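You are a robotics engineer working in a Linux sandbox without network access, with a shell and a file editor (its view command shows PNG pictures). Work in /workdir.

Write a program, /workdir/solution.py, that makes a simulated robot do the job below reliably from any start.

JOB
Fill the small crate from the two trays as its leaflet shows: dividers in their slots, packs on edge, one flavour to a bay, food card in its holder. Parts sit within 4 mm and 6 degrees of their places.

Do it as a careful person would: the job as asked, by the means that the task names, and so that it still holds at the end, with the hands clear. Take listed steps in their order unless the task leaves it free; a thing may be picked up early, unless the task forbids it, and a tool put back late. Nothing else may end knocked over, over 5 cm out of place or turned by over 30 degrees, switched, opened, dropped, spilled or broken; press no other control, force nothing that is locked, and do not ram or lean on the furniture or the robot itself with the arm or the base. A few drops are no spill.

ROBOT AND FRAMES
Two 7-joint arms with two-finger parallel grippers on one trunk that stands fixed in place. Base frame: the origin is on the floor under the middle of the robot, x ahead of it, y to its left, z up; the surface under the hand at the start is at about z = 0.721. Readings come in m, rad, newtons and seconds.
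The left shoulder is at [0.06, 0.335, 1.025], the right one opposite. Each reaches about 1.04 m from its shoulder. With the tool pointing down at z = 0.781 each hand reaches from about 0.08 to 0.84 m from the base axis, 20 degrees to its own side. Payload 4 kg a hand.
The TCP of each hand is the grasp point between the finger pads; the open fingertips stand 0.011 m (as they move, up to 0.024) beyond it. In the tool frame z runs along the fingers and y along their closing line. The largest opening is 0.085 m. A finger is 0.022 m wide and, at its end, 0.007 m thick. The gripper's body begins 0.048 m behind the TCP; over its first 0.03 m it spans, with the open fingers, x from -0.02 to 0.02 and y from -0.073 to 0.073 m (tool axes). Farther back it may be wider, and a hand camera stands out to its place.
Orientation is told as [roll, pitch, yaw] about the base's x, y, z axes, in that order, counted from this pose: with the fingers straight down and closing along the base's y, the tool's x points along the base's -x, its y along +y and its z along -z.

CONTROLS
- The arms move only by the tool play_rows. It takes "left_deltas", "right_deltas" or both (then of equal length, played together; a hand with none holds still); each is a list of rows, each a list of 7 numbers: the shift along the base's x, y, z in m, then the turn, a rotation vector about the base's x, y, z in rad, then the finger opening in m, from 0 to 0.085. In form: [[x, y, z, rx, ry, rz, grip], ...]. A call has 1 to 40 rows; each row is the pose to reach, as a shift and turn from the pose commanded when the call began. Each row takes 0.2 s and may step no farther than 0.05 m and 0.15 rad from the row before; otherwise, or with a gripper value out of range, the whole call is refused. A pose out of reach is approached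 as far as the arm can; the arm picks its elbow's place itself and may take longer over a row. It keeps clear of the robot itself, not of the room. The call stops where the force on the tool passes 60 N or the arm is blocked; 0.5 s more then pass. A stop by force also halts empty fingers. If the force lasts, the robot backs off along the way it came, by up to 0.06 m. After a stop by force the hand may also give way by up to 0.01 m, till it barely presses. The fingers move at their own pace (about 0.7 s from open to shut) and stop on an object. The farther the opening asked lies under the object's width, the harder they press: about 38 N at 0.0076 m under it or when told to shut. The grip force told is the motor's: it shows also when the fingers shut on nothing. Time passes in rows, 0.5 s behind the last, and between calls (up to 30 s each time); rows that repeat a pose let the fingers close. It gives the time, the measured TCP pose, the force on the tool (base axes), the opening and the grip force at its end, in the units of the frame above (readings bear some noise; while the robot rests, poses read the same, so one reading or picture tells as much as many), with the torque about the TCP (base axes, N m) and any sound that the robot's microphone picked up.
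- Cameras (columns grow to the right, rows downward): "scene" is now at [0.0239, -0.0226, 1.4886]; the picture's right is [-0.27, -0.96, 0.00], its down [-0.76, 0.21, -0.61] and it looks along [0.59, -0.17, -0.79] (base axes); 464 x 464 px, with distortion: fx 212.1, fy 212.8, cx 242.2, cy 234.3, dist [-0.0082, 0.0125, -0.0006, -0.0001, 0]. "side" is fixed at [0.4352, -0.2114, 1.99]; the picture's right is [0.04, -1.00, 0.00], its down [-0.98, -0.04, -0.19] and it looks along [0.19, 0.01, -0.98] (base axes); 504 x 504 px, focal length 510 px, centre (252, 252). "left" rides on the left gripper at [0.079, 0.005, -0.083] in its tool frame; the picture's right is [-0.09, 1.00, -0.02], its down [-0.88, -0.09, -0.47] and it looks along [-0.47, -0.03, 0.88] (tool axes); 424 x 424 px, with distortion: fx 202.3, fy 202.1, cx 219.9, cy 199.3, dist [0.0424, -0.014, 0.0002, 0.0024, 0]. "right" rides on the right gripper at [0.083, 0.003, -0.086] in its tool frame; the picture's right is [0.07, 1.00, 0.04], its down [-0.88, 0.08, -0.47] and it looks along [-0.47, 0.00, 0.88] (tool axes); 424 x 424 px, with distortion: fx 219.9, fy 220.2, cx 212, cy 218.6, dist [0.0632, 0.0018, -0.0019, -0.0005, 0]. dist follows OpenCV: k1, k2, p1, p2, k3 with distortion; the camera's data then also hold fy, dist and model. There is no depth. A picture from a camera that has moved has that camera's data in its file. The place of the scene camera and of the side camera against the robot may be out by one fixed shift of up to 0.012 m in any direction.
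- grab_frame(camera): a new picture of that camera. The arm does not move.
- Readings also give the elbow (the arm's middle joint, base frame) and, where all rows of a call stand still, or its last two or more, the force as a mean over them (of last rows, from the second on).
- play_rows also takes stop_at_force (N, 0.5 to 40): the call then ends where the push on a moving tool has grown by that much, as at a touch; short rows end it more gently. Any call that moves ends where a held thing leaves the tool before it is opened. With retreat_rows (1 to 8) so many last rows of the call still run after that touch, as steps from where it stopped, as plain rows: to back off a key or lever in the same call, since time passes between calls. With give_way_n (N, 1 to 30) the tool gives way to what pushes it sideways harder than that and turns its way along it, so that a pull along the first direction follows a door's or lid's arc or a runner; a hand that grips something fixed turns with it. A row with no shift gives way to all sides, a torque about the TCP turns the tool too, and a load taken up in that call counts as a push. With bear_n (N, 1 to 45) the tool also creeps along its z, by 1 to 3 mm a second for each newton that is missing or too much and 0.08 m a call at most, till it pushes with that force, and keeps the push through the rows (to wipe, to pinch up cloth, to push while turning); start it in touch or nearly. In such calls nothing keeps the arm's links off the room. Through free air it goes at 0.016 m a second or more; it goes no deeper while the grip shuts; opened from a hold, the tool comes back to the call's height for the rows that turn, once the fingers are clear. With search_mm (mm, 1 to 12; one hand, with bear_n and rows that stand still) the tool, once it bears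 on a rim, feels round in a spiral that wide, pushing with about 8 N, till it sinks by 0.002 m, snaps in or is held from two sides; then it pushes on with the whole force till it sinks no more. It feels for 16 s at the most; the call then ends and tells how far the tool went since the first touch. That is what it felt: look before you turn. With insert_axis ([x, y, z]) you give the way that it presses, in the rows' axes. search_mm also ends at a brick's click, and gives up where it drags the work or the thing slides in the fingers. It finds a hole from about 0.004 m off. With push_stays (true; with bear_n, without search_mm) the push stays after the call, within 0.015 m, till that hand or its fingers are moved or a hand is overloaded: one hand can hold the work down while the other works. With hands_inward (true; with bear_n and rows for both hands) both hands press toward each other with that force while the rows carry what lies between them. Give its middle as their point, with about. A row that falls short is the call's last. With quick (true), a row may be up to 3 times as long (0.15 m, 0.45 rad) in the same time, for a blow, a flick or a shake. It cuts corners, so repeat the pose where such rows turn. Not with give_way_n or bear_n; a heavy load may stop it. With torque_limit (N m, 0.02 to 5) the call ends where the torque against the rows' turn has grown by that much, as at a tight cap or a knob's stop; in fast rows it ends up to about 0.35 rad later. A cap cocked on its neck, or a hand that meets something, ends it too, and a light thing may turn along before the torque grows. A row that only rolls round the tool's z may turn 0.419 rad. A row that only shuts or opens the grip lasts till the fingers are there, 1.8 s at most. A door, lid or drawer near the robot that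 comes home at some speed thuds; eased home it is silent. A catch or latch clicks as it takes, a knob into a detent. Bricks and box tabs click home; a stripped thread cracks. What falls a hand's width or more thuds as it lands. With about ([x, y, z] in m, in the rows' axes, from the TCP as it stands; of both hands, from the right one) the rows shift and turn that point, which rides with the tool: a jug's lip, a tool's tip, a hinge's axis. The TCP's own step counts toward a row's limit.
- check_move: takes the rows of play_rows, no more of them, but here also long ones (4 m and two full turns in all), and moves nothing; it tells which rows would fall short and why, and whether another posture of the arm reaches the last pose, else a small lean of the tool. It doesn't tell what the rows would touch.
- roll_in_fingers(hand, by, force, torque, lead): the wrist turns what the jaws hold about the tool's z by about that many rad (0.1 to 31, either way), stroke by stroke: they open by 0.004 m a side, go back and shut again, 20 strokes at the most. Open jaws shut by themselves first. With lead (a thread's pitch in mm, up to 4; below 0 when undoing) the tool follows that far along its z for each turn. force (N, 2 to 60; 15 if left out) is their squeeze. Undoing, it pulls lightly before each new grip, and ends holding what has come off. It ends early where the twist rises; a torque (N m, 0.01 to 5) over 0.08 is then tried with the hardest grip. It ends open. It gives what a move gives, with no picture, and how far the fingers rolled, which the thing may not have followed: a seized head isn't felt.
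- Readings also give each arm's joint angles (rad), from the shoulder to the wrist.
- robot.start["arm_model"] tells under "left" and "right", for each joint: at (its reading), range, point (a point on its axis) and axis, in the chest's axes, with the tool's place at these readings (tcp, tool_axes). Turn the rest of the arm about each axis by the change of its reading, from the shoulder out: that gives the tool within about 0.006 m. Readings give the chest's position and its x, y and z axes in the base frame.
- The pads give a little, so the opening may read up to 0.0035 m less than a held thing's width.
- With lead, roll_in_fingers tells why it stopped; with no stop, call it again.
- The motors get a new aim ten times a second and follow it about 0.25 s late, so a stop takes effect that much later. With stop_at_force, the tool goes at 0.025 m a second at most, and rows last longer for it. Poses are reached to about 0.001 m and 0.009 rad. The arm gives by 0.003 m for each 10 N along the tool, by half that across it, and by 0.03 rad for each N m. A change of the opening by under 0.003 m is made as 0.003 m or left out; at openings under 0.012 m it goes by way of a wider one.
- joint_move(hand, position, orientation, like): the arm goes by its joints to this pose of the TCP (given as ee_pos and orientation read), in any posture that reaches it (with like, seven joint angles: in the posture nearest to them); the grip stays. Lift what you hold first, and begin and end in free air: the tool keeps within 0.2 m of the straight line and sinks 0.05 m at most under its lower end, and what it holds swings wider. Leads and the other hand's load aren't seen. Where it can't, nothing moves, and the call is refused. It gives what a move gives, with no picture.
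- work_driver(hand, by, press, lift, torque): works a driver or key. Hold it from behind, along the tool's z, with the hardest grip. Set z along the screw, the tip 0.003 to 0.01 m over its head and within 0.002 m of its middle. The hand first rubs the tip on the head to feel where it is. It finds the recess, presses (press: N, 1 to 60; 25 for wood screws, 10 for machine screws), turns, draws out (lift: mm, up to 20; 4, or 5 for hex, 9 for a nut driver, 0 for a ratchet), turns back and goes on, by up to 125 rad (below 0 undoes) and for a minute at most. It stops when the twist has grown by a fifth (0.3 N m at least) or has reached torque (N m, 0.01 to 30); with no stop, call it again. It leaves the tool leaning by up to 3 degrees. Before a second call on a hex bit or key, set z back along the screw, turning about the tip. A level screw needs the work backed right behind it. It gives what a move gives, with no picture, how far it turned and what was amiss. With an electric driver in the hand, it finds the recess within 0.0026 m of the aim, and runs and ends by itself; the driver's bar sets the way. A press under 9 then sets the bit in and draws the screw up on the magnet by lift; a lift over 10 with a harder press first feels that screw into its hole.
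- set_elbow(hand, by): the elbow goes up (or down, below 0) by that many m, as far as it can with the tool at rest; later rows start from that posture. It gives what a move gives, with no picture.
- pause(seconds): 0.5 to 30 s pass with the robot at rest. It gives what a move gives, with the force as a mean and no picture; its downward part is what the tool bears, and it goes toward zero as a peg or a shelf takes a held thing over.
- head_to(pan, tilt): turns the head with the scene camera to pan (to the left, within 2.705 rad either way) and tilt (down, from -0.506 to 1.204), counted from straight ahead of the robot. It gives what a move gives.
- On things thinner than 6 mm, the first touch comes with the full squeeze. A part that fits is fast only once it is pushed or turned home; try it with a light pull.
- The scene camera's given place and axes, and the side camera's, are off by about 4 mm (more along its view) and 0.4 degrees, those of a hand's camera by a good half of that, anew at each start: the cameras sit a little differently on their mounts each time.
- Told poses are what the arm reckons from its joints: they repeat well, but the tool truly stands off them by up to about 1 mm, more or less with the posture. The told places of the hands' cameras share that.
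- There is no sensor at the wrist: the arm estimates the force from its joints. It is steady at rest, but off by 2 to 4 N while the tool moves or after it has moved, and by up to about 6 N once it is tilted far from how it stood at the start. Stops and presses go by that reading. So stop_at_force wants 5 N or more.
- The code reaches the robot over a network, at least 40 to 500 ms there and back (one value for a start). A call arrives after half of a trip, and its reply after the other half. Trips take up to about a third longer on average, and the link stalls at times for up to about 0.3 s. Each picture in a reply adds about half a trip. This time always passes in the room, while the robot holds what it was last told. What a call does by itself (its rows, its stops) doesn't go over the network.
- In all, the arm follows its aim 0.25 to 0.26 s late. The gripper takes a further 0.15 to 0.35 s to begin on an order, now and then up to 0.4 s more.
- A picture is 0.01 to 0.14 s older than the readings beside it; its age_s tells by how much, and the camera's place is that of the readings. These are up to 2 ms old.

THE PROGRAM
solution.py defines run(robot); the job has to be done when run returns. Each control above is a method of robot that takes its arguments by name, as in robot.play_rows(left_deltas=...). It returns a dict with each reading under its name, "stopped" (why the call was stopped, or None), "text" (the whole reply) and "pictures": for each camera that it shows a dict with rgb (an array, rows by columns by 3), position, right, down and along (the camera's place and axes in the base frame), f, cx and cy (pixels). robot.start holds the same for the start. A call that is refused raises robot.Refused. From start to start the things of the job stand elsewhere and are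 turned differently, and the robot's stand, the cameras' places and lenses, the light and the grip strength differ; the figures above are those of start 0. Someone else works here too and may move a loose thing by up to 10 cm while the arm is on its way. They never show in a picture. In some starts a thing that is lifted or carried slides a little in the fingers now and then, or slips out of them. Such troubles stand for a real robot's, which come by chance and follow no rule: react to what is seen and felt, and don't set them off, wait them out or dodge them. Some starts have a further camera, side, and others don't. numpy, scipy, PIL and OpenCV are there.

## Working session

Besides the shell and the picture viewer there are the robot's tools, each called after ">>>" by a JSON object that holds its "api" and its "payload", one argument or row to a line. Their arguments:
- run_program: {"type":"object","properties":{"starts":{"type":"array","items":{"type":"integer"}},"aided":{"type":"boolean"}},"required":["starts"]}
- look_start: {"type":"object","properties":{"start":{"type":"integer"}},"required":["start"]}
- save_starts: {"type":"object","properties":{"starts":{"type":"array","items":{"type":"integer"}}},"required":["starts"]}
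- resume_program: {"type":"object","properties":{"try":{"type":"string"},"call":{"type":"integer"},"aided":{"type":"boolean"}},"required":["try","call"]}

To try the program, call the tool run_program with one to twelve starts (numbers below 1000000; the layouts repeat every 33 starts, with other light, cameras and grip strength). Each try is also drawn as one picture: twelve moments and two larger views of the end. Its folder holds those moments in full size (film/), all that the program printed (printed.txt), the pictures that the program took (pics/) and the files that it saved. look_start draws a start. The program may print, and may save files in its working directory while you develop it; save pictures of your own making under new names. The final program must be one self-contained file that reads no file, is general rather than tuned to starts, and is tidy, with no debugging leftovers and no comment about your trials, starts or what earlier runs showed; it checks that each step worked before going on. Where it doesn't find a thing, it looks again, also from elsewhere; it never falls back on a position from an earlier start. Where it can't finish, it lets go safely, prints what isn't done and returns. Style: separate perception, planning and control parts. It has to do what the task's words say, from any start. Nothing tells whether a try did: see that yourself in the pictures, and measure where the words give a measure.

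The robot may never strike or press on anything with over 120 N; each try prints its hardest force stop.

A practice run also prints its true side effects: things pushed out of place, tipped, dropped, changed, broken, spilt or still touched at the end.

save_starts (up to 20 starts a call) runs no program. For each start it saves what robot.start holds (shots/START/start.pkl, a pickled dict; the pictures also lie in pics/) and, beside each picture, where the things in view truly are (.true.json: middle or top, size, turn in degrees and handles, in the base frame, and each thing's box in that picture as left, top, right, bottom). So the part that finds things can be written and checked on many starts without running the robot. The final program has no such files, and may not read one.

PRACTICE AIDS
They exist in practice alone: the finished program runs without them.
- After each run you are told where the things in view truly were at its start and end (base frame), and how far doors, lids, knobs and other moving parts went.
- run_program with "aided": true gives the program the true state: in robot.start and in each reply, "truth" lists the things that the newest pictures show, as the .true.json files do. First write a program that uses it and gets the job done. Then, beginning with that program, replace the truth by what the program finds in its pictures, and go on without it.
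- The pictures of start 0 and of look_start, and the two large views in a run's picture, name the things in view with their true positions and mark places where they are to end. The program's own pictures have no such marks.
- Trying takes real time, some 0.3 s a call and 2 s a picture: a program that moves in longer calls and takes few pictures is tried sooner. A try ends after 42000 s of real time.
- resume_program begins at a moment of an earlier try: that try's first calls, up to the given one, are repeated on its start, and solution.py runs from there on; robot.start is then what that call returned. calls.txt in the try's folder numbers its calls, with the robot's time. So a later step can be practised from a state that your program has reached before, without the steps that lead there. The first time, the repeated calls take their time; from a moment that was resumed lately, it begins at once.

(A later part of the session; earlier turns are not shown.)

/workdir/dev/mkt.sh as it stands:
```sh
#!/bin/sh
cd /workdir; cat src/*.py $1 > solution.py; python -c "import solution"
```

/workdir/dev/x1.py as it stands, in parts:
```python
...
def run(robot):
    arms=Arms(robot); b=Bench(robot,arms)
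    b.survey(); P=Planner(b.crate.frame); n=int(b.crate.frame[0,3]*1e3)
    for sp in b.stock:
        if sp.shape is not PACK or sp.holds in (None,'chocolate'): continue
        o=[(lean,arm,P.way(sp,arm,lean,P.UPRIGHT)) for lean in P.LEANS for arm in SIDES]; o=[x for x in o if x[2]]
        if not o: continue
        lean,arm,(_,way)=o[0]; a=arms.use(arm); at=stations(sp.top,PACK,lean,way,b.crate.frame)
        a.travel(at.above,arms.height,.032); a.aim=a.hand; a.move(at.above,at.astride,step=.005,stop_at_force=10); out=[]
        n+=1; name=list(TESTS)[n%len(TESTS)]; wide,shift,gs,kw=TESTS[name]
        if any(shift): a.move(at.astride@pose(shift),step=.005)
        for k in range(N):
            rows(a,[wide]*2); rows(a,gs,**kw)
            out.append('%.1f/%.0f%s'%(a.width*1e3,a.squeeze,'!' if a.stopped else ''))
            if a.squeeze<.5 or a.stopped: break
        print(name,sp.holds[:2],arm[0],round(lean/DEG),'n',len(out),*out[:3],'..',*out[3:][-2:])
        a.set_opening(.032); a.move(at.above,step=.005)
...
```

>>> {"api": "run_program", "payload": {
  "starts": [118,119,131],
  "aided": true
}}

```text
start 118: the program ran to its end; ended at 605 s after 292 calls; force stops 0; side effects: order vanilla broken; order pandan broken; order strawberry broken; picture: runs/028_start118/film.png
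truly, at the start (base frame, m): small blue crate middle [0.766, -0.211, 0.762], turned -99.0 degrees; card divider middle [0.628, -0.08, 0.749], turned -99.0 degrees; card divider middle [0.594, -0.293, 0.749], turned 81.0 degrees; card divider middle [0.6, -0.075, 0.749], turned -99.0 degrees; card divider middle [0.566, -0.288, 0.749], turned 81.0 degrees; food card middle [0.564, -0.169, 0.753], turned 83.0 degrees; vanilla tray pack middle [0.624, 0.171, 0.76], turned -99.0 degrees; strawberry tray pack middle [0.664, 0.164, 0.76], turned -99.0 degrees; pandan tray pack middle [0.703, 0.158, 0.76], turned -99.0 degrees; chocolate tray pack middle [0.743, 0.151, 0.76], turned -99.0 degrees; strawberry tray pack middle [0.782, 0.145, 0.76], turned -99.0 degrees; orange tray pack middle [0.822, 0.138, 0.76], turned -99.0 degrees; vanilla tray pack middle [0.861, 0.131, 0.76], turned 81.0 degrees; pandan tray pack middle [0.9, 0.125, 0.76], turned 81.0 degrees; chocolate tray pack middle [0.543, -0.529, 0.76], turned 83.0 degrees; pandan tray pack middle [0.742, -0.552, 0.76], turned 83.0 degrees
truly, at the end (base frame, m): small blue crate middle [0.766, -0.211, 0.762], turned -99.0 degrees; card divider middle [0.628, -0.08, 0.749], turned -99.0 degrees; card divider middle [0.594, -0.293, 0.749], turned 81.0 degrees; card divider middle [0.6, -0.075, 0.749], turned -99.0 degrees; card divider middle [0.566, -0.288, 0.749], turned 81.0 degrees; food card middle [0.564, -0.169, 0.753], turned 83.0 degrees; vanilla tray pack middle [0.627, 0.17, 0.76], turned -99.0 degrees; strawberry tray pack middle [0.666, 0.164, 0.76], turned -99.0 degrees; pandan tray pack middle [0.705, 0.157, 0.76], turned -100.0 degrees; chocolate tray pack middle [0.743, 0.151, 0.76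], turned -99.0 degrees; strawberry tray pack middle [0.782, 0.144, 0.76], turned -99.0 degrees; orange tray pack middle [0.822, 0.138, 0.76], turned -99.0 degrees; vanilla tray pack middle [0.861, 0.131, 0.76], turned 81.0 degrees; pandan tray pack middle [0.901, 0.125, 0.76], turned 81.0 degrees; chocolate tray pack middle [0.543, -0.529, 0.76], turned 83.0 degrees; pandan tray pack middle [0.744, -0.552, 0.76], turned 83.0 degrees
17.4 va l 0 n 1 17.2/0! ..
16.8 st l 0 n 20 18.5/10 18.5/10 18.5/8 .. 18.5/10 18.5/9
16.2 pa l 0 n 2 17.9/9 16.8/0! ..
18 va r 0 n 20 20.0/8 20.0/8 20.0/8 .. 20.0/8 20.0/8
17.4 or r 0 n 20 19.2/10 19.2/9 19.6/9 .. 19.6/8 19.6/8
16.8 st r 0 n 1 16.8/0! ..
16.2 or r 0 n 20 18.5/9 18.5/8 18.5/8 .. 17.5/9 17.9/8
18 pa r 25 n 20 20.0/10 20.0/9 20.0/9 .. 20.0/8 20.0/8

start 119: the program ran to its end; ended at 1045 s after 536 calls; force stops 0; side effects: none; picture: runs/028_start119/film.png
truly, at the start (base frame, m): small blue crate middle [0.669, -0.175, 0.761], turned -102.0 degrees; card divider middle [0.539, -0.036, 0.748], turned -102.0 degrees; card divider middle [0.493, -0.247, 0.748], turned 78.0 degrees; card divider middle [0.511, -0.03, 0.748], turned -102.0 degrees; card divider middle [0.465, -0.241, 0.748], turned 78.0 degrees; food card middle [0.459, -0.129, 0.752], turned 78.0 degrees; vanilla tray pack middle [0.548, 0.205, 0.759], turned -102.0 degrees; strawberry tray pack middle [0.587, 0.196, 0.759], turned -102.0 degrees; pandan tray pack middle [0.626, 0.187, 0.759], turned -102.0 degrees; chocolate tray pack middle [0.665, 0.179, 0.759], turned -102.0 degrees; strawberry tray pack middle [0.704, 0.17, 0.759], turned -102.0 degrees; orange tray pack middle [0.743, 0.162, 0.759], turned -102.0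 degrees; vanilla tray pack middle [0.783, 0.153, 0.759], turned 78.0 degrees; pandan tray pack middle [0.632, -0.537, 0.759], turned -109.0 degrees; chocolate tray pack middle [0.556, -0.511, 0.759], turned 71.0 degrees; pandan tray pack middle [0.443, -0.474, 0.759], turned 71.0 degrees
truly, at the end (base frame, m): small blue crate middle [0.669, -0.175, 0.761], turned -102.0 degrees; card divider middle [0.539, -0.036, 0.748], turned -102.0 degrees; card divider middle [0.493, -0.247, 0.748], turned 78.0 degrees; card divider middle [0.511, -0.03, 0.748], turned -102.0 degrees; card divider middle [0.465, -0.241, 0.748], turned 78.0 degrees; food card middle [0.459, -0.129, 0.752], turned 78.0 degrees; vanilla tray pack middle [0.548, 0.205, 0.759], turned -102.0 degrees; strawberry tray pack middle [0.587, 0.196, 0.759], turned -103.0 degrees; pandan tray pack middle [0.627, 0.187, 0.759], turned -103.0 degrees; chocolate tray pack middle [0.665, 0.179, 0.759], turned -102.0 degrees; strawberry tray pack middle [0.704, 0.17, 0.759], turned -102.0 degrees; orange tray pack middle [0.744, 0.164, 0.759], turned -102.0 degrees; vanilla tray pack middle [0.783, 0.154, 0.759], turned 78.0 degrees; pandan tray pack middle [0.632, -0.537, 0.759], turned -109.0 degrees; chocolate tray pack middle [0.556, -0.511, 0.759], turned 71.0 degrees; pandan tray pack middle [0.443, -0.474, 0.759], turned 71.0 degrees
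16.8 va l 0 n 20 19.5/12 19.5/12 19.5/12 .. 19.5/11 19.5/12
16.2 st l 0 n 20 19.2/13 19.2/11 19.2/12 .. 19.2/13 19.2/12
18 pa l 0 n 20 20.3/9 20.3/8 20.3/8 .. 20.3/8 20.3/8
17.4 st l 0 n 20 20.0/12 20.0/12 20.0/11 .. 20.0/12 20.0/11
16.8 or r 35 n 20 19.2/11 19.2/12 19.2/12 .. 19.2/11 19.2/12
16.2 va r 45 n 20 19.2/11 18.7/12 19.2/11 .. 19.2/11 19.2/12
18 va r 0 n 20 20.3/9 20.3/8 20.3/9 .. 20.3/8 20.3/8
17.4 pa r 0 n 20 20.0/12 20.0/11 20.0/12 .. 20.0/12 20.0/11
16.8 or r 0 n 20 20.0/12 19.5/12 19.5/11 .. 19.5/12 19.5/12
16.2 or r 0 n 20 19.2/14 18.7/15 19.2/11 .. 19.2/11 19.2/12
18 pa r 0 n 20 20.3/10 20.3/9 20.3/9 .. 20.3/8 20.3/8

start 131: the program ran to its end; ended at 1072 s after 580 calls; force stops 0; side effects: none; picture: runs/028_start131/film.png
truly, at the start (base frame, m): small blue crate middle [0.644, -0.224, 0.776], turned -98.0 degrees; card divider middle [0.486, -0.079, 0.763], turned -98.0 degrees; card divider middle [0.454, -0.293, 0.763], turned 82.0 degrees; card divider middle [0.457, -0.075, 0.763], turned -98.0 degrees; card divider middle [0.426, -0.289, 0.763], turned 82.0 degrees; food card middle [0.422, -0.177, 0.767], turned 83.0 degrees; vanilla tray pack middle [0.478, 0.177, 0.774], turned -101.0 degrees; strawberry tray pack middle [0.518, 0.169, 0.774], turned -101.0 degrees; pandan tray pack middle [0.557, 0.162, 0.774], turned -101.0 degrees; chocolate tray pack middle [0.596, 0.154, 0.774], turned -101.0 degrees; strawberry tray pack middle [0.636, 0.147, 0.774], turned -101.0 degrees; orange tray pack middle [0.675, 0.139, 0.774], turned -101.0 degrees; vanilla tray pack middle [0.714, 0.132, 0.774], turned -101.0 degrees; pandan tray pack middle [0.581, -0.56, 0.774], turned -98.0 degrees; chocolate tray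 pack middle [0.541, -0.555, 0.774], turned -98.0 degrees; pandan tray pack middle [0.621, -0.566, 0.774], turned 82.0 degrees
truly, at the end (base frame, m): small blue crate middle [0.644, -0.224, 0.776], turned -98.0 degrees; card divider middle [0.486, -0.079, 0.763], turned -98.0 degrees; card divider middle [0.454, -0.293, 0.763], turned 82.0 degrees; card divider middle [0.457, -0.075, 0.763], turned -98.0 degrees; card divider middle [0.426, -0.289, 0.763], turned 82.0 degrees; food card middle [0.422, -0.177, 0.767], turned 83.0 degrees; vanilla tray pack middle [0.478, 0.177, 0.774], turned -101.0 degrees; strawberry tray pack middle [0.517, 0.169, 0.774], turned -101.0 degrees; pandan tray pack middle [0.557, 0.161, 0.774], turned -101.0 degrees; chocolate tray pack middle [0.596, 0.154, 0.774], turned -101.0 degrees; strawberry tray pack middle [0.635, 0.147, 0.774], turned -101.0 degrees; orange tray pack middle [0.675, 0.14, 0.774], turned -100.0 degrees; vanilla tray pack middle [0.714, 0.132, 0.774], turned -101.0 degrees; pandan tray pack middle [0.582, -0.56, 0.774], turned -98.0 degrees; chocolate tray pack middle [0.541, -0.555, 0.774], turned -98.0 degrees; pandan tray pack middle [0.621, -0.566, 0.774], turned 82.0 degrees
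17.4 va l 0 n 20 20.4/6 20.4/7 20.4/7 .. 20.4/7 20.4/8
16.8 st l 0 n 20 20.4/8 20.4/7 20.4/7 .. 20.4/7 20.4/8
16.2 pa l 0 n 20 20.0/9 20.0/10 20.0/10 .. 20.0/10 20.0/10
18 st l 0 n 20 20.4/5 20.4/5 20.4/5 .. 20.4/4 20.4/4
17.4 or l 0 n 20 20.4/7 20.4/7 20.4/7 .. 20.4/8 20.4/7
16.8 va l 0 n 20 20.4/8 20.4/7 20.4/8 .. 20.4/7 20.4/8
16.2 or r 40 n 20 20.4/9 20.0/10 20.0/10 .. 20.0/10 20.0/10
18 va r 0 n 20 20.4/6 20.4/5 20.4/5 .. 20.4/5 20.4/4
17.4 or r 0 n 20 20.4/7 20.4/7 20.4/7 .. 20.4/8 20.4/8
16.8 st r 0 n 20 20.4/7 20.4/8 20.4/8 .. 20.4/7 20.4/7
16.2 pa r 0 n 20 20.0/9 20.0/10 20.0/10 .. 20.0/10 20.0/10
18 pa r 0 n 20 20.4/6 20.4/5 20.4/5 .. 20.4/5 20.4/5
```

```bash
cd /workdir && sed -i "s/rows(a,\[wide\]\*2); rows(a,gs,\*\*kw)/rows(a,[27]*2); rows(a,[wide]*3); s1='(%.1f\/%.1f%s)'%(a.width*1e3,a.squeeze,'!' if a.stopped else ''); rows(a,gs,**kw)/; s/out.append('%.1f/out.append(s1+'%.1f/; s/\*out\[:3\],'..',\*out\[3:\]\[-2:\]/*out[:2],'..',*out[2:][-2:]/" dev/x2.py; cat dev/x2.py - > dev/x1.py <<'E'
N=12; Z=(0,0,0)
TESTS={C:(C[0],Z,[C[1]]*5,{}) for C in ((21.1,18.05),(20.8,17.75),(20.5,17.45),(20.8,16.8))}
E
dev/mkt.sh dev/x1.py
```

```text
(no output)
```

>>> {"api": "run_program", "payload": {
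  "starts": [118,120],
  "aided": true
}}

```text
start 118: the program ran to its end; ended at 452 s after 213 calls; force stops 0; side effects: order pandan broken; order orange broken; order strawberry broken; order vanilla broken; order orange broken; picture: runs/029_start118/film.png
truly, at the start (base frame, m): small blue crate middle [0.766, -0.211, 0.762], turned -99.0 degrees; card divider middle [0.628, -0.08, 0.749], turned -99.0 degrees; card divider middle [0.594, -0.293, 0.749], turned 81.0 degrees; card divider middle [0.6, -0.075, 0.749], turned -99.0 degrees; card divider middle [0.566, -0.288, 0.749], turned 81.0 degrees; food card middle [0.564, -0.169, 0.753], turned 83.0 degrees; vanilla tray pack middle [0.624, 0.171, 0.76], turned -99.0 degrees; strawberry tray pack middle [0.664, 0.164, 0.76], turned -99.0 degrees; pandan tray pack middle [0.703, 0.158, 0.76], turned -99.0 degrees; chocolate tray pack middle [0.743, 0.151, 0.76], turned -99.0 degrees; strawberry tray pack middle [0.782, 0.145, 0.76], turned -99.0 degrees; orange tray pack middle [0.822, 0.138, 0.76], turned -99.0 degrees; vanilla tray pack middle [0.861, 0.131, 0.76], turned 81.0 degrees; pandan tray pack middle [0.9, 0.125, 0.76], turned 81.0 degrees; chocolate tray pack middle [0.543, -0.529, 0.76], turned 83.0 degrees; pandan tray pack middle [0.742, -0.552, 0.76], turned 83.0 degrees
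truly, at the end (base frame, m): small blue crate middle [0.766, -0.211, 0.762], turned -99.0 degrees; card divider middle [0.628, -0.08, 0.749], turned -99.0 degrees; card divider middle [0.594, -0.293, 0.749], turned 81.0 degrees; card divider middle [0.6, -0.075, 0.749], turned -99.0 degrees; card divider middle [0.566, -0.288, 0.749], turned 81.0 degrees; food card middle [0.564, -0.169, 0.753], turned 83.0 degrees; vanilla tray pack middle [0.625, 0.17, 0.76], turned -100.0 degrees; strawberry tray pack middle [0.664, 0.164, 0.76], turned -99.0 degrees; pandan tray pack middle [0.704, 0.158, 0.76], turned -100.0 degrees; chocolate tray pack middle [0.743, 0.151, 0.76], turned -99.0 degrees; strawberry tray pack middle [0.782, 0.144, 0.76], turned -99.0 degrees; orange tray pack middle [0.822, 0.138, 0.76], turned -99.0 degrees; vanilla tray pack middle [0.861, 0.131, 0.76], turned 81.0 degrees; pandan tray pack middle [0.901, 0.125, 0.76], turned 81.0 degrees; chocolate tray pack middle [0.543, -0.529, 0.76], turned 83.0 degrees; pandan tray pack middle [0.743, -0.553, 0.76], turned 83.0 degrees
(21.1, 18.05) va l 0 n 12 (21.6/0.2)19.2/9 (21.2/0.0)19.6/5 .. (21.2/0.5)19.2/8 (21.2/0.3)19.2/8
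(20.8, 17.75) st l 0 n 2 (21.2/0.6)19.2/6 (20.8/0.4)18.5/3! ..
(20.5, 17.45) pa l 0 n 1 (20.8/2.2)17.2/0! ..
(20.8, 16.8) va r 0 n 12 (21.2/1.2)18.5/9 (21.2/0.4)18.5/8 .. (21.2/0.0)17.5/1 (20.8/0.1)17.5/3
(21.1, 18.05) or r 0 n 2 (21.6/0.1)19.6/6 (21.2/0.1)17.5/0! ..
(20.8, 17.75) st r 0 n 1 (21.2/1.6)26.0/1! ..
(20.5, 17.45) or r 0 n 1 (21.2/1.0)17.2/0! ..
(20.8, 16.8) pa r 25 n 12 (21.2/0.6)18.5/8 (20.8/0.1)17.9/10 .. (21.2/0.1)18.5/8 (21.2/0.1)17.9/10

start 120: the program ran to its end; ended at 447 s after 201 calls; force stops 0; side effects: order pandan broken; order pandan broken; order orange broken; order strawberry broken; order vanilla broken; picture: runs/029_start120/film.png
truly, at the start (base frame, m): small blue crate middle [0.756, -0.208, 0.76], turned -100.0 degrees; card divider middle [0.62, -0.075, 0.747], turned -100.0 degrees; card divider middle [0.583, -0.288, 0.747], turned 80.0 degrees; card divider middle [0.592, -0.07, 0.747], turned -100.0 degrees; card divider middle [0.555, -0.283, 0.747], turned 80.0 degrees; food card middle [0.537, -0.164, 0.751], turned 80.0 degrees; vanilla tray pack middle [0.635, 0.249, 0.758], turned -108.0 degrees; strawberry tray pack middle [0.673, 0.237, 0.758], turned -108.0 degrees; pandan tray pack middle [0.711, 0.225, 0.758], turned -108.0 degrees; chocolate tray pack middle [0.749, 0.212, 0.758], turned -108.0 degrees; strawberry tray pack middle [0.788, 0.2, 0.758], turned -108.0 degrees; orange tray pack middle [0.826, 0.188, 0.758], turned -108.0 degrees; vanilla tray pack middle [0.512, -0.502, 0.758], turned -101.0 degrees; pandan tray pack middle [0.902, 0.162, 0.758], turned 72.0 degrees; chocolate tray pack middle [0.629, -0.528, 0.758], turned -103.0 degrees; pandan tray pack middle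 [0.59, -0.52, 0.758], turned -103.0 degrees
truly, at the end (base frame, m): small blue crate middle [0.756, -0.208, 0.76], turned -100.0 degrees; card divider middle [0.62, -0.075, 0.747], turned -100.0 degrees; card divider middle [0.583, -0.288, 0.747], turned 80.0 degrees; card divider middle [0.592, -0.07, 0.747], turned -100.0 degrees; card divider middle [0.555, -0.283, 0.747], turned 80.0 degrees; food card middle [0.537, -0.164, 0.751], turned 80.0 degrees; vanilla tray pack middle [0.634, 0.249, 0.758], turned -108.0 degrees; strawberry tray pack middle [0.673, 0.237, 0.758], turned -108.0 degrees; pandan tray pack middle [0.711, 0.225, 0.758], turned -108.0 degrees; chocolate tray pack middle [0.749, 0.213, 0.758], turned -108.0 degrees; strawberry tray pack middle [0.787, 0.2, 0.758], turned -108.0 degrees; orange tray pack middle [0.826, 0.188, 0.758], turned -108.0 degrees; vanilla tray pack middle [0.512, -0.502, 0.758], turned -101.0 degrees; pandan tray pack middle [0.902, 0.162, 0.758], turned 72.0 degrees; chocolate tray pack middle [0.629, -0.528, 0.758], turned -103.0 degrees; pandan tray pack middle [0.59, -0.52, 0.758], turned -103.0 degrees
(20.8, 17.75) va l 0 n 12 (21.2/0.8)19.1/9 (20.9/0.2)19.1/9 .. (20.9/0.0)19.1/9 (20.9/0.1)19.1/8
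(20.5, 17.45) st l 0 n 12 (21.2/1.2)19.1/9 (20.9/0.4)19.1/10 .. (20.3/0.0)18.8/8 (20.3/0.0)18.8/9
(20.8, 16.8) pa l 0 n 2 (20.9/1.7)18.0/5 (20.9/0.1)16.5/0! ..
(21.1, 18.05) va r 0 n 1 (21.2/0.1)28.1/0! ..
(20.8, 17.75) or r 0 n 6 (21.2/1.0)19.1/8 (20.9/0.0)19.1/8 .. (20.9/0.1)19.1/8 (20.9/0.0)17.1/0!
(20.5, 17.45) pa r 0 n 2 (20.9/2.5)19.1/9 (20.9/0.0)16.8/0! ..
(20.8, 16.8) st r 0 n 3 (21.2/1.1)18.0/8 (20.9/0.1)18.3/5 .. (21.2/0.1)16.8/0!
(21.1, 18.05) va r 0 n 1 (21.2/1.5)22.0/1! ..
```

```bash
cd /workdir && sed -i "s/rows(a,\[27\]\*2); //; s/out.append(s1+/out.append(/; s/\*out\[:2\],'..',\*out\[2:\]\[-2:\]/*out[:3],'..',*out[3:][-1:]/" dev/x2.py; cat dev/x2.py - > dev/x1.py <<'E'
N=14; Z=(0,0,0)
TESTS={C:(C[0],Z,[C[1]]*5,{}) for C in ((32,17.2),(39,17.2),(32,19.2),(39,19.2))}
E
dev/mkt.sh dev/x1.py
```

```text
(no output)
```

>>> {"api": "run_program", "payload": {
  "starts": [118,120],
  "aided": true
}}

```text
start 118: the program ran to its end; ended at 455 s after 196 calls; force stops 0; side effects: order pandan broken; order pandan broken; order strawberry broken; order orange broken; picture: runs/030_start118/film.png
truly, at the start (base frame, m): small blue crate middle [0.766, -0.211, 0.762], turned -99.0 degrees; card divider middle [0.628, -0.08, 0.749], turned -99.0 degrees; card divider middle [0.594, -0.293, 0.749], turned 81.0 degrees; card divider middle [0.6, -0.075, 0.749], turned -99.0 degrees; card divider middle [0.566, -0.288, 0.749], turned 81.0 degrees; food card middle [0.564, -0.169, 0.753], turned 83.0 degrees; vanilla tray pack middle [0.624, 0.171, 0.76], turned -99.0 degrees; strawberry tray pack middle [0.664, 0.164, 0.76], turned -99.0 degrees; pandan tray pack middle [0.703, 0.158, 0.76], turned -99.0 degrees; chocolate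 tray pack middle [0.743, 0.151, 0.76], turned -99.0 degrees; strawberry tray pack middle [0.782, 0.145, 0.76], turned -99.0 degrees; orange tray pack middle [0.822, 0.138, 0.76], turned -99.0 degrees; vanilla tray pack middle [0.861, 0.131, 0.76], turned 81.0 degrees; pandan tray pack middle [0.9, 0.125, 0.76], turned 81.0 degrees; chocolate tray pack middle [0.543, -0.529, 0.76], turned 83.0 degrees; pandan tray pack middle [0.742, -0.552, 0.76], turned 83.0 degrees
truly, at the end (base frame, m): small blue crate middle [0.766, -0.211, 0.762], turned -99.0 degrees; card divider middle [0.628, -0.08, 0.749], turned -99.0 degrees; card divider middle [0.594, -0.293, 0.749], turned 81.0 degrees; card divider middle [0.6, -0.075, 0.749], turned -99.0 degrees; card divider middle [0.566, -0.288, 0.749], turned 81.0 degrees; food card middle [0.564, -0.169, 0.753], turned 83.0 degrees; vanilla tray pack middle [0.627, 0.17, 0.76], turned -99.0 degrees; strawberry tray pack middle [0.665, 0.164, 0.76], turned -99.0 degrees; pandan tray pack middle [0.704, 0.157, 0.76], turned -99.0 degrees; chocolate tray pack middle [0.743, 0.151, 0.76], turned -99.0 degrees; strawberry tray pack middle [0.782, 0.144, 0.76], turned -99.0 degrees; orange tray pack middle [0.822, 0.138, 0.76], turned -99.0 degrees; vanilla tray pack middle [0.861, 0.131, 0.76], turned 81.0 degrees; pandan tray pack middle [0.901, 0.125, 0.76], turned 81.0 degrees; chocolate tray pack middle [0.543, -0.529, 0.76], turned 83.0 degrees; pandan tray pack middle [0.743, -0.553, 0.76], turned 83.0 degrees
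(39, 17.2) va l 0 n 14 18.5/10 18.9/9 18.9/9 .. 18.9/8
(32, 19.2) st l 0 n 1 19.6/2! ..
(39, 19.2) pa l 0 n 2 20.4/5 18.9/0! ..
(32, 17.2) va r 0 n 14 19.2/11 19.2/11 19.2/9 .. 19.2/8
(39, 17.2) or r 0 n 14 19.2/11 19.2/11 19.2/9 .. 19.2/8
(32, 19.2) st r 0 n 4 20.4/5 20.4/4 20.4/4 .. 18.9/0!
(39, 19.2) or r 0 n 4 20.4/5 20.4/4 20.4/4 .. 20.4/0!
(32, 17.2) pa r 25 n 3 18.5/7 18.5/6 17.2/1! ..

start 120: the program ran to its end; ended at 515 s after 216 calls; force stops 0; side effects: order pandan broken; order vanilla broken; picture: runs/030_start120/film.png
truly, at the start (base frame, m): small blue crate middle [0.756, -0.208, 0.76], turned -100.0 degrees; card divider middle [0.62, -0.075, 0.747], turned -100.0 degrees; card divider middle [0.583, -0.288, 0.747], turned 80.0 degrees; card divider middle [0.592, -0.07, 0.747], turned -100.0 degrees; card divider middle [0.555, -0.283, 0.747], turned 80.0 degrees; food card middle [0.537, -0.164, 0.751], turned 80.0 degrees; vanilla tray pack middle [0.635, 0.249, 0.758], turned -108.0 degrees; strawberry tray pack middle [0.673, 0.237, 0.758], turned -108.0 degrees; pandan tray pack middle [0.711, 0.225, 0.758], turned -108.0 degrees; chocolate tray pack middle [0.749, 0.212, 0.758], turned -108.0 degrees; strawberry tray pack middle [0.788, 0.2, 0.758], turned -108.0 degrees; orange tray pack middle [0.826, 0.188, 0.758], turned -108.0 degrees; vanilla tray pack middle [0.512, -0.502, 0.758], turned -101.0 degrees; pandan tray pack middle [0.902, 0.162, 0.758], turned 72.0 degrees; chocolate tray pack middle [0.629, -0.528, 0.758], turned -103.0 degrees; pandan tray pack middle [0.59, -0.52, 0.758], turned -103.0 degrees
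truly, at the end (base frame, m): small blue crate middle [0.756, -0.208, 0.76], turned -100.0 degrees; card divider middle [0.62, -0.075, 0.747], turned -100.0 degrees; card divider middle [0.583, -0.288, 0.747], turned 80.0 degrees; card divider middle [0.592, -0.07, 0.747], turned -100.0 degrees; card divider middle [0.555, -0.283, 0.747], turned 80.0 degrees; food card middle [0.537, -0.164, 0.751], turned 80.0 degrees; vanilla tray pack middle [0.634, 0.249, 0.758], turned -108.0 degrees; strawberry tray pack middle [0.673, 0.237, 0.758], turned -108.0 degrees; pandan tray pack middle [0.711, 0.225, 0.758], turned -108.0 degrees; chocolate tray pack middle [0.75, 0.212, 0.758], turned -108.0 degrees; strawberry tray pack middle [0.788, 0.2, 0.758], turned -108.0 degrees; orange tray pack middle [0.826, 0.188, 0.758], turned -108.0 degrees; vanilla tray pack middle [0.511, -0.502, 0.758], turned -101.0 degrees; pandan tray pack middle [0.902, 0.162, 0.758], turned 72.0 degrees; chocolate tray pack middle [0.629, -0.528, 0.758], turned -103.0 degrees; pandan tray pack middle [0.59, -0.52, 0.758], turned -103.0 degrees
(39, 17.2) va l 0 n 14 18.8/11 18.8/12 18.8/11 .. 19.1/9
(32, 19.2) st l 0 n 4 20.3/6 20.3/8 20.3/6 .. 20.0/3!
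(39, 19.2) pa l 0 n 2 20.3/6 28.7/0! ..
(32, 17.2) va r 0 n 11 18.8/10 18.8/10 18.8/10 .. 17.1/0!
(39, 17.2) or r 0 n 14 18.8/11 18.8/10 18.8/9 .. 18.3/5
(32, 19.2) pa r 0 n 6 20.3/5 20.3/8 20.3/5 .. 29.3/0!
(39, 19.2) st r 0 n 1 20.0/2! ..
(32, 17.2) va r 0 n 14 18.8/12 18.8/12 19.1/10 .. 19.1/9
```

```bash
cd /workdir && cat dev/x2.py - > dev/x1.py <<'E'
N=25; Z=(0,0,0)
TESTS={C:(C[0],Z,[C[1]]*4,{}) for C in ((34,17.4),(34,17.7),(34,18),(34,18.3))}
E
dev/mkt.sh dev/x1.py
```

```text
(no output)
```

>>> {"api": "run_program", "payload": {
  "starts": [118,120],
  "aided": true
}}

```text
start 118: the program ran to its end; ended at 579 s after 272 calls; force stops 0; side effects: order pandan broken; order vanilla broken; picture: runs/031_start118/film.png
truly, at the start (base frame, m): small blue crate middle [0.766, -0.211, 0.762], turned -99.0 degrees; card divider middle [0.628, -0.08, 0.749], turned -99.0 degrees; card divider middle [0.594, -0.293, 0.749], turned 81.0 degrees; card divider middle [0.6, -0.075, 0.749], turned -99.0 degrees; card divider middle [0.566, -0.288, 0.749], turned 81.0 degrees; food card middle [0.564, -0.169, 0.753], turned 83.0 degrees; vanilla tray pack middle [0.624, 0.171, 0.76], turned -99.0 degrees; strawberry tray pack middle [0.664, 0.164, 0.76], turned -99.0 degrees; pandan tray pack middle [0.703, 0.158, 0.76], turned -99.0 degrees; chocolate tray pack middle [0.743, 0.151, 0.76], turned -99.0 degrees; strawberry tray pack middle [0.782, 0.145, 0.76], turned -99.0 degrees; orange tray pack middle [0.822, 0.138, 0.76], turned -99.0 degrees; vanilla tray pack middle [0.861, 0.131, 0.76], turned 81.0 degrees; pandan tray pack middle [0.9, 0.125, 0.76], turned 81.0 degrees; chocolate tray pack middle [0.543, -0.529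, 0.76], turned 83.0 degrees; pandan tray pack middle [0.742, -0.552, 0.76], turned 83.0 degrees
truly, at the end (base frame, m): small blue crate middle [0.766, -0.211, 0.762], turned -99.0 degrees; card divider middle [0.628, -0.08, 0.749], turned -99.0 degrees; card divider middle [0.594, -0.293, 0.749], turned 81.0 degrees; card divider middle [0.6, -0.075, 0.749], turned -99.0 degrees; card divider middle [0.566, -0.288, 0.749], turned 81.0 degrees; food card middle [0.564, -0.169, 0.753], turned 83.0 degrees; vanilla tray pack middle [0.625, 0.171, 0.76], turned -99.0 degrees; strawberry tray pack middle [0.665, 0.164, 0.76], turned -99.0 degrees; pandan tray pack middle [0.704, 0.158, 0.76], turned -100.0 degrees; chocolate tray pack middle [0.743, 0.151, 0.76], turned -99.0 degrees; strawberry tray pack middle [0.782, 0.144, 0.76], turned -99.0 degrees; orange tray pack middle [0.822, 0.138, 0.76], turned -99.0 degrees; vanilla tray pack middle [0.861, 0.131, 0.76], turned 81.0 degrees; pandan tray pack middle [0.901, 0.125, 0.76], turned 81.0 degrees; chocolate tray pack middle [0.543, -0.529, 0.76], turned 83.0 degrees; pandan tray pack middle [0.743, -0.553, 0.76], turned 83.0 degrees
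(34, 17.4) va l 0 n 25 19.2/10 19.2/10 19.2/10 .. 18.9/8
(34, 17.7) st l 0 n 25 19.2/9 19.2/9 19.2/6 .. 18.9/4
(34, 18) pa l 0 n 3 19.2/7 19.6/5 27.6/0! ..
(34, 18.3) va r 0 n 2 20.0/9 18.5/0! ..
(34, 17.4) or r 0 n 25 19.6/10 19.6/9 19.6/9 .. 19.6/8
(34, 17.7) st r 0 n 2 19.2/9 19.2/3! ..
(34, 18) or r 0 n 6 19.2/8 19.6/5 19.2/8 .. 18.9/0!
(34, 18.3) pa r 25 n 6 20.0/10 20.0/9 20.0/10 .. 18.5/0!

start 120: the program ran to its end; ended at 597 s after 268 calls; force stops 0; side effects: order pandan broken; order vanilla broken; order pandan broken; order orange broken; order strawberry broken; picture: runs/031_start120/film.png
truly, at the start (base frame, m): small blue crate middle [0.756, -0.208, 0.76], turned -100.0 degrees; card divider middle [0.62, -0.075, 0.747], turned -100.0 degrees; card divider middle [0.583, -0.288, 0.747], turned 80.0 degrees; card divider middle [0.592, -0.07, 0.747], turned -100.0 degrees; card divider middle [0.555, -0.283, 0.747], turned 80.0 degrees; food card middle [0.537, -0.164, 0.751], turned 80.0 degrees; vanilla tray pack middle [0.635, 0.249, 0.758], turned -108.0 degrees; strawberry tray pack middle [0.673, 0.237, 0.758], turned -108.0 degrees; pandan tray pack middle [0.711, 0.225, 0.758], turned -108.0 degrees; chocolate tray pack middle [0.749, 0.212, 0.758], turned -108.0 degrees; strawberry tray pack middle [0.788, 0.2, 0.758], turned -108.0 degrees; orange tray pack middle [0.826, 0.188, 0.758], turned -108.0 degrees; vanilla tray pack middle [0.512, -0.502, 0.758], turned -101.0 degrees; pandan tray pack middle [0.902, 0.162, 0.758], turned 72.0 degrees; chocolate tray pack middle [0.629, -0.528, 0.758], turned -103.0 degrees; pandan tray pack middle [0.59, -0.52, 0.758], turned -103.0 degrees
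truly, at the end (base frame, m): small blue crate middle [0.756, -0.208, 0.76], turned -100.0 degrees; card divider middle [0.62, -0.075, 0.747], turned -100.0 degrees; card divider middle [0.583, -0.288, 0.747], turned 80.0 degrees; card divider middle [0.592, -0.07, 0.747], turned -100.0 degrees; card divider middle [0.555, -0.283, 0.747], turned 80.0 degrees; food card middle [0.537, -0.164, 0.751], turned 80.0 degrees; vanilla tray pack middle [0.635, 0.249, 0.758], turned -108.0 degrees; strawberry tray pack middle [0.673, 0.237, 0.758], turned -108.0 degrees; pandan tray pack middle [0.711, 0.226, 0.758], turned -107.0 degrees; chocolate tray pack middle [0.75, 0.212, 0.758], turned -108.0 degrees; strawberry tray pack middle [0.788, 0.2, 0.758], turned -108.0 degrees; orange tray pack middle [0.826, 0.188, 0.758], turned -108.0 degrees; vanilla tray pack middle [0.512, -0.502, 0.758], turned -102.0 degrees; pandan tray pack middle [0.902, 0.162, 0.758], turned 72.0 degrees; chocolate tray pack middle [0.629, -0.528, 0.758], turned -103.0 degrees; pandan tray pack middle [0.59, -0.519, 0.758], turned -103.0 degrees
(34, 17.7) va l 0 n 25 20.0/11 20.0/12 20.0/11 .. 20.0/11
(34, 18) st l 0 n 25 20.0/11 20.0/11 20.0/11 .. 20.0/10
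(34, 18.3) pa l 0 n 1 19.7/1! ..
(34, 17.4) va r 0 n 4 19.1/9 19.1/9 19.1/9 .. 17.1/0!
(34, 17.7) or r 0 n 3 19.1/10 19.1/9 20.3/0! ..
(34, 18) pa r 0 n 8 19.7/10 19.7/9 19.7/10 .. 21.5/0
(34, 18.3) st r 0 n 1 18.3/0! ..
(34, 17.4) va r 0 n 25 19.1/11 19.1/10 19.1/11 .. 19.1/11
```

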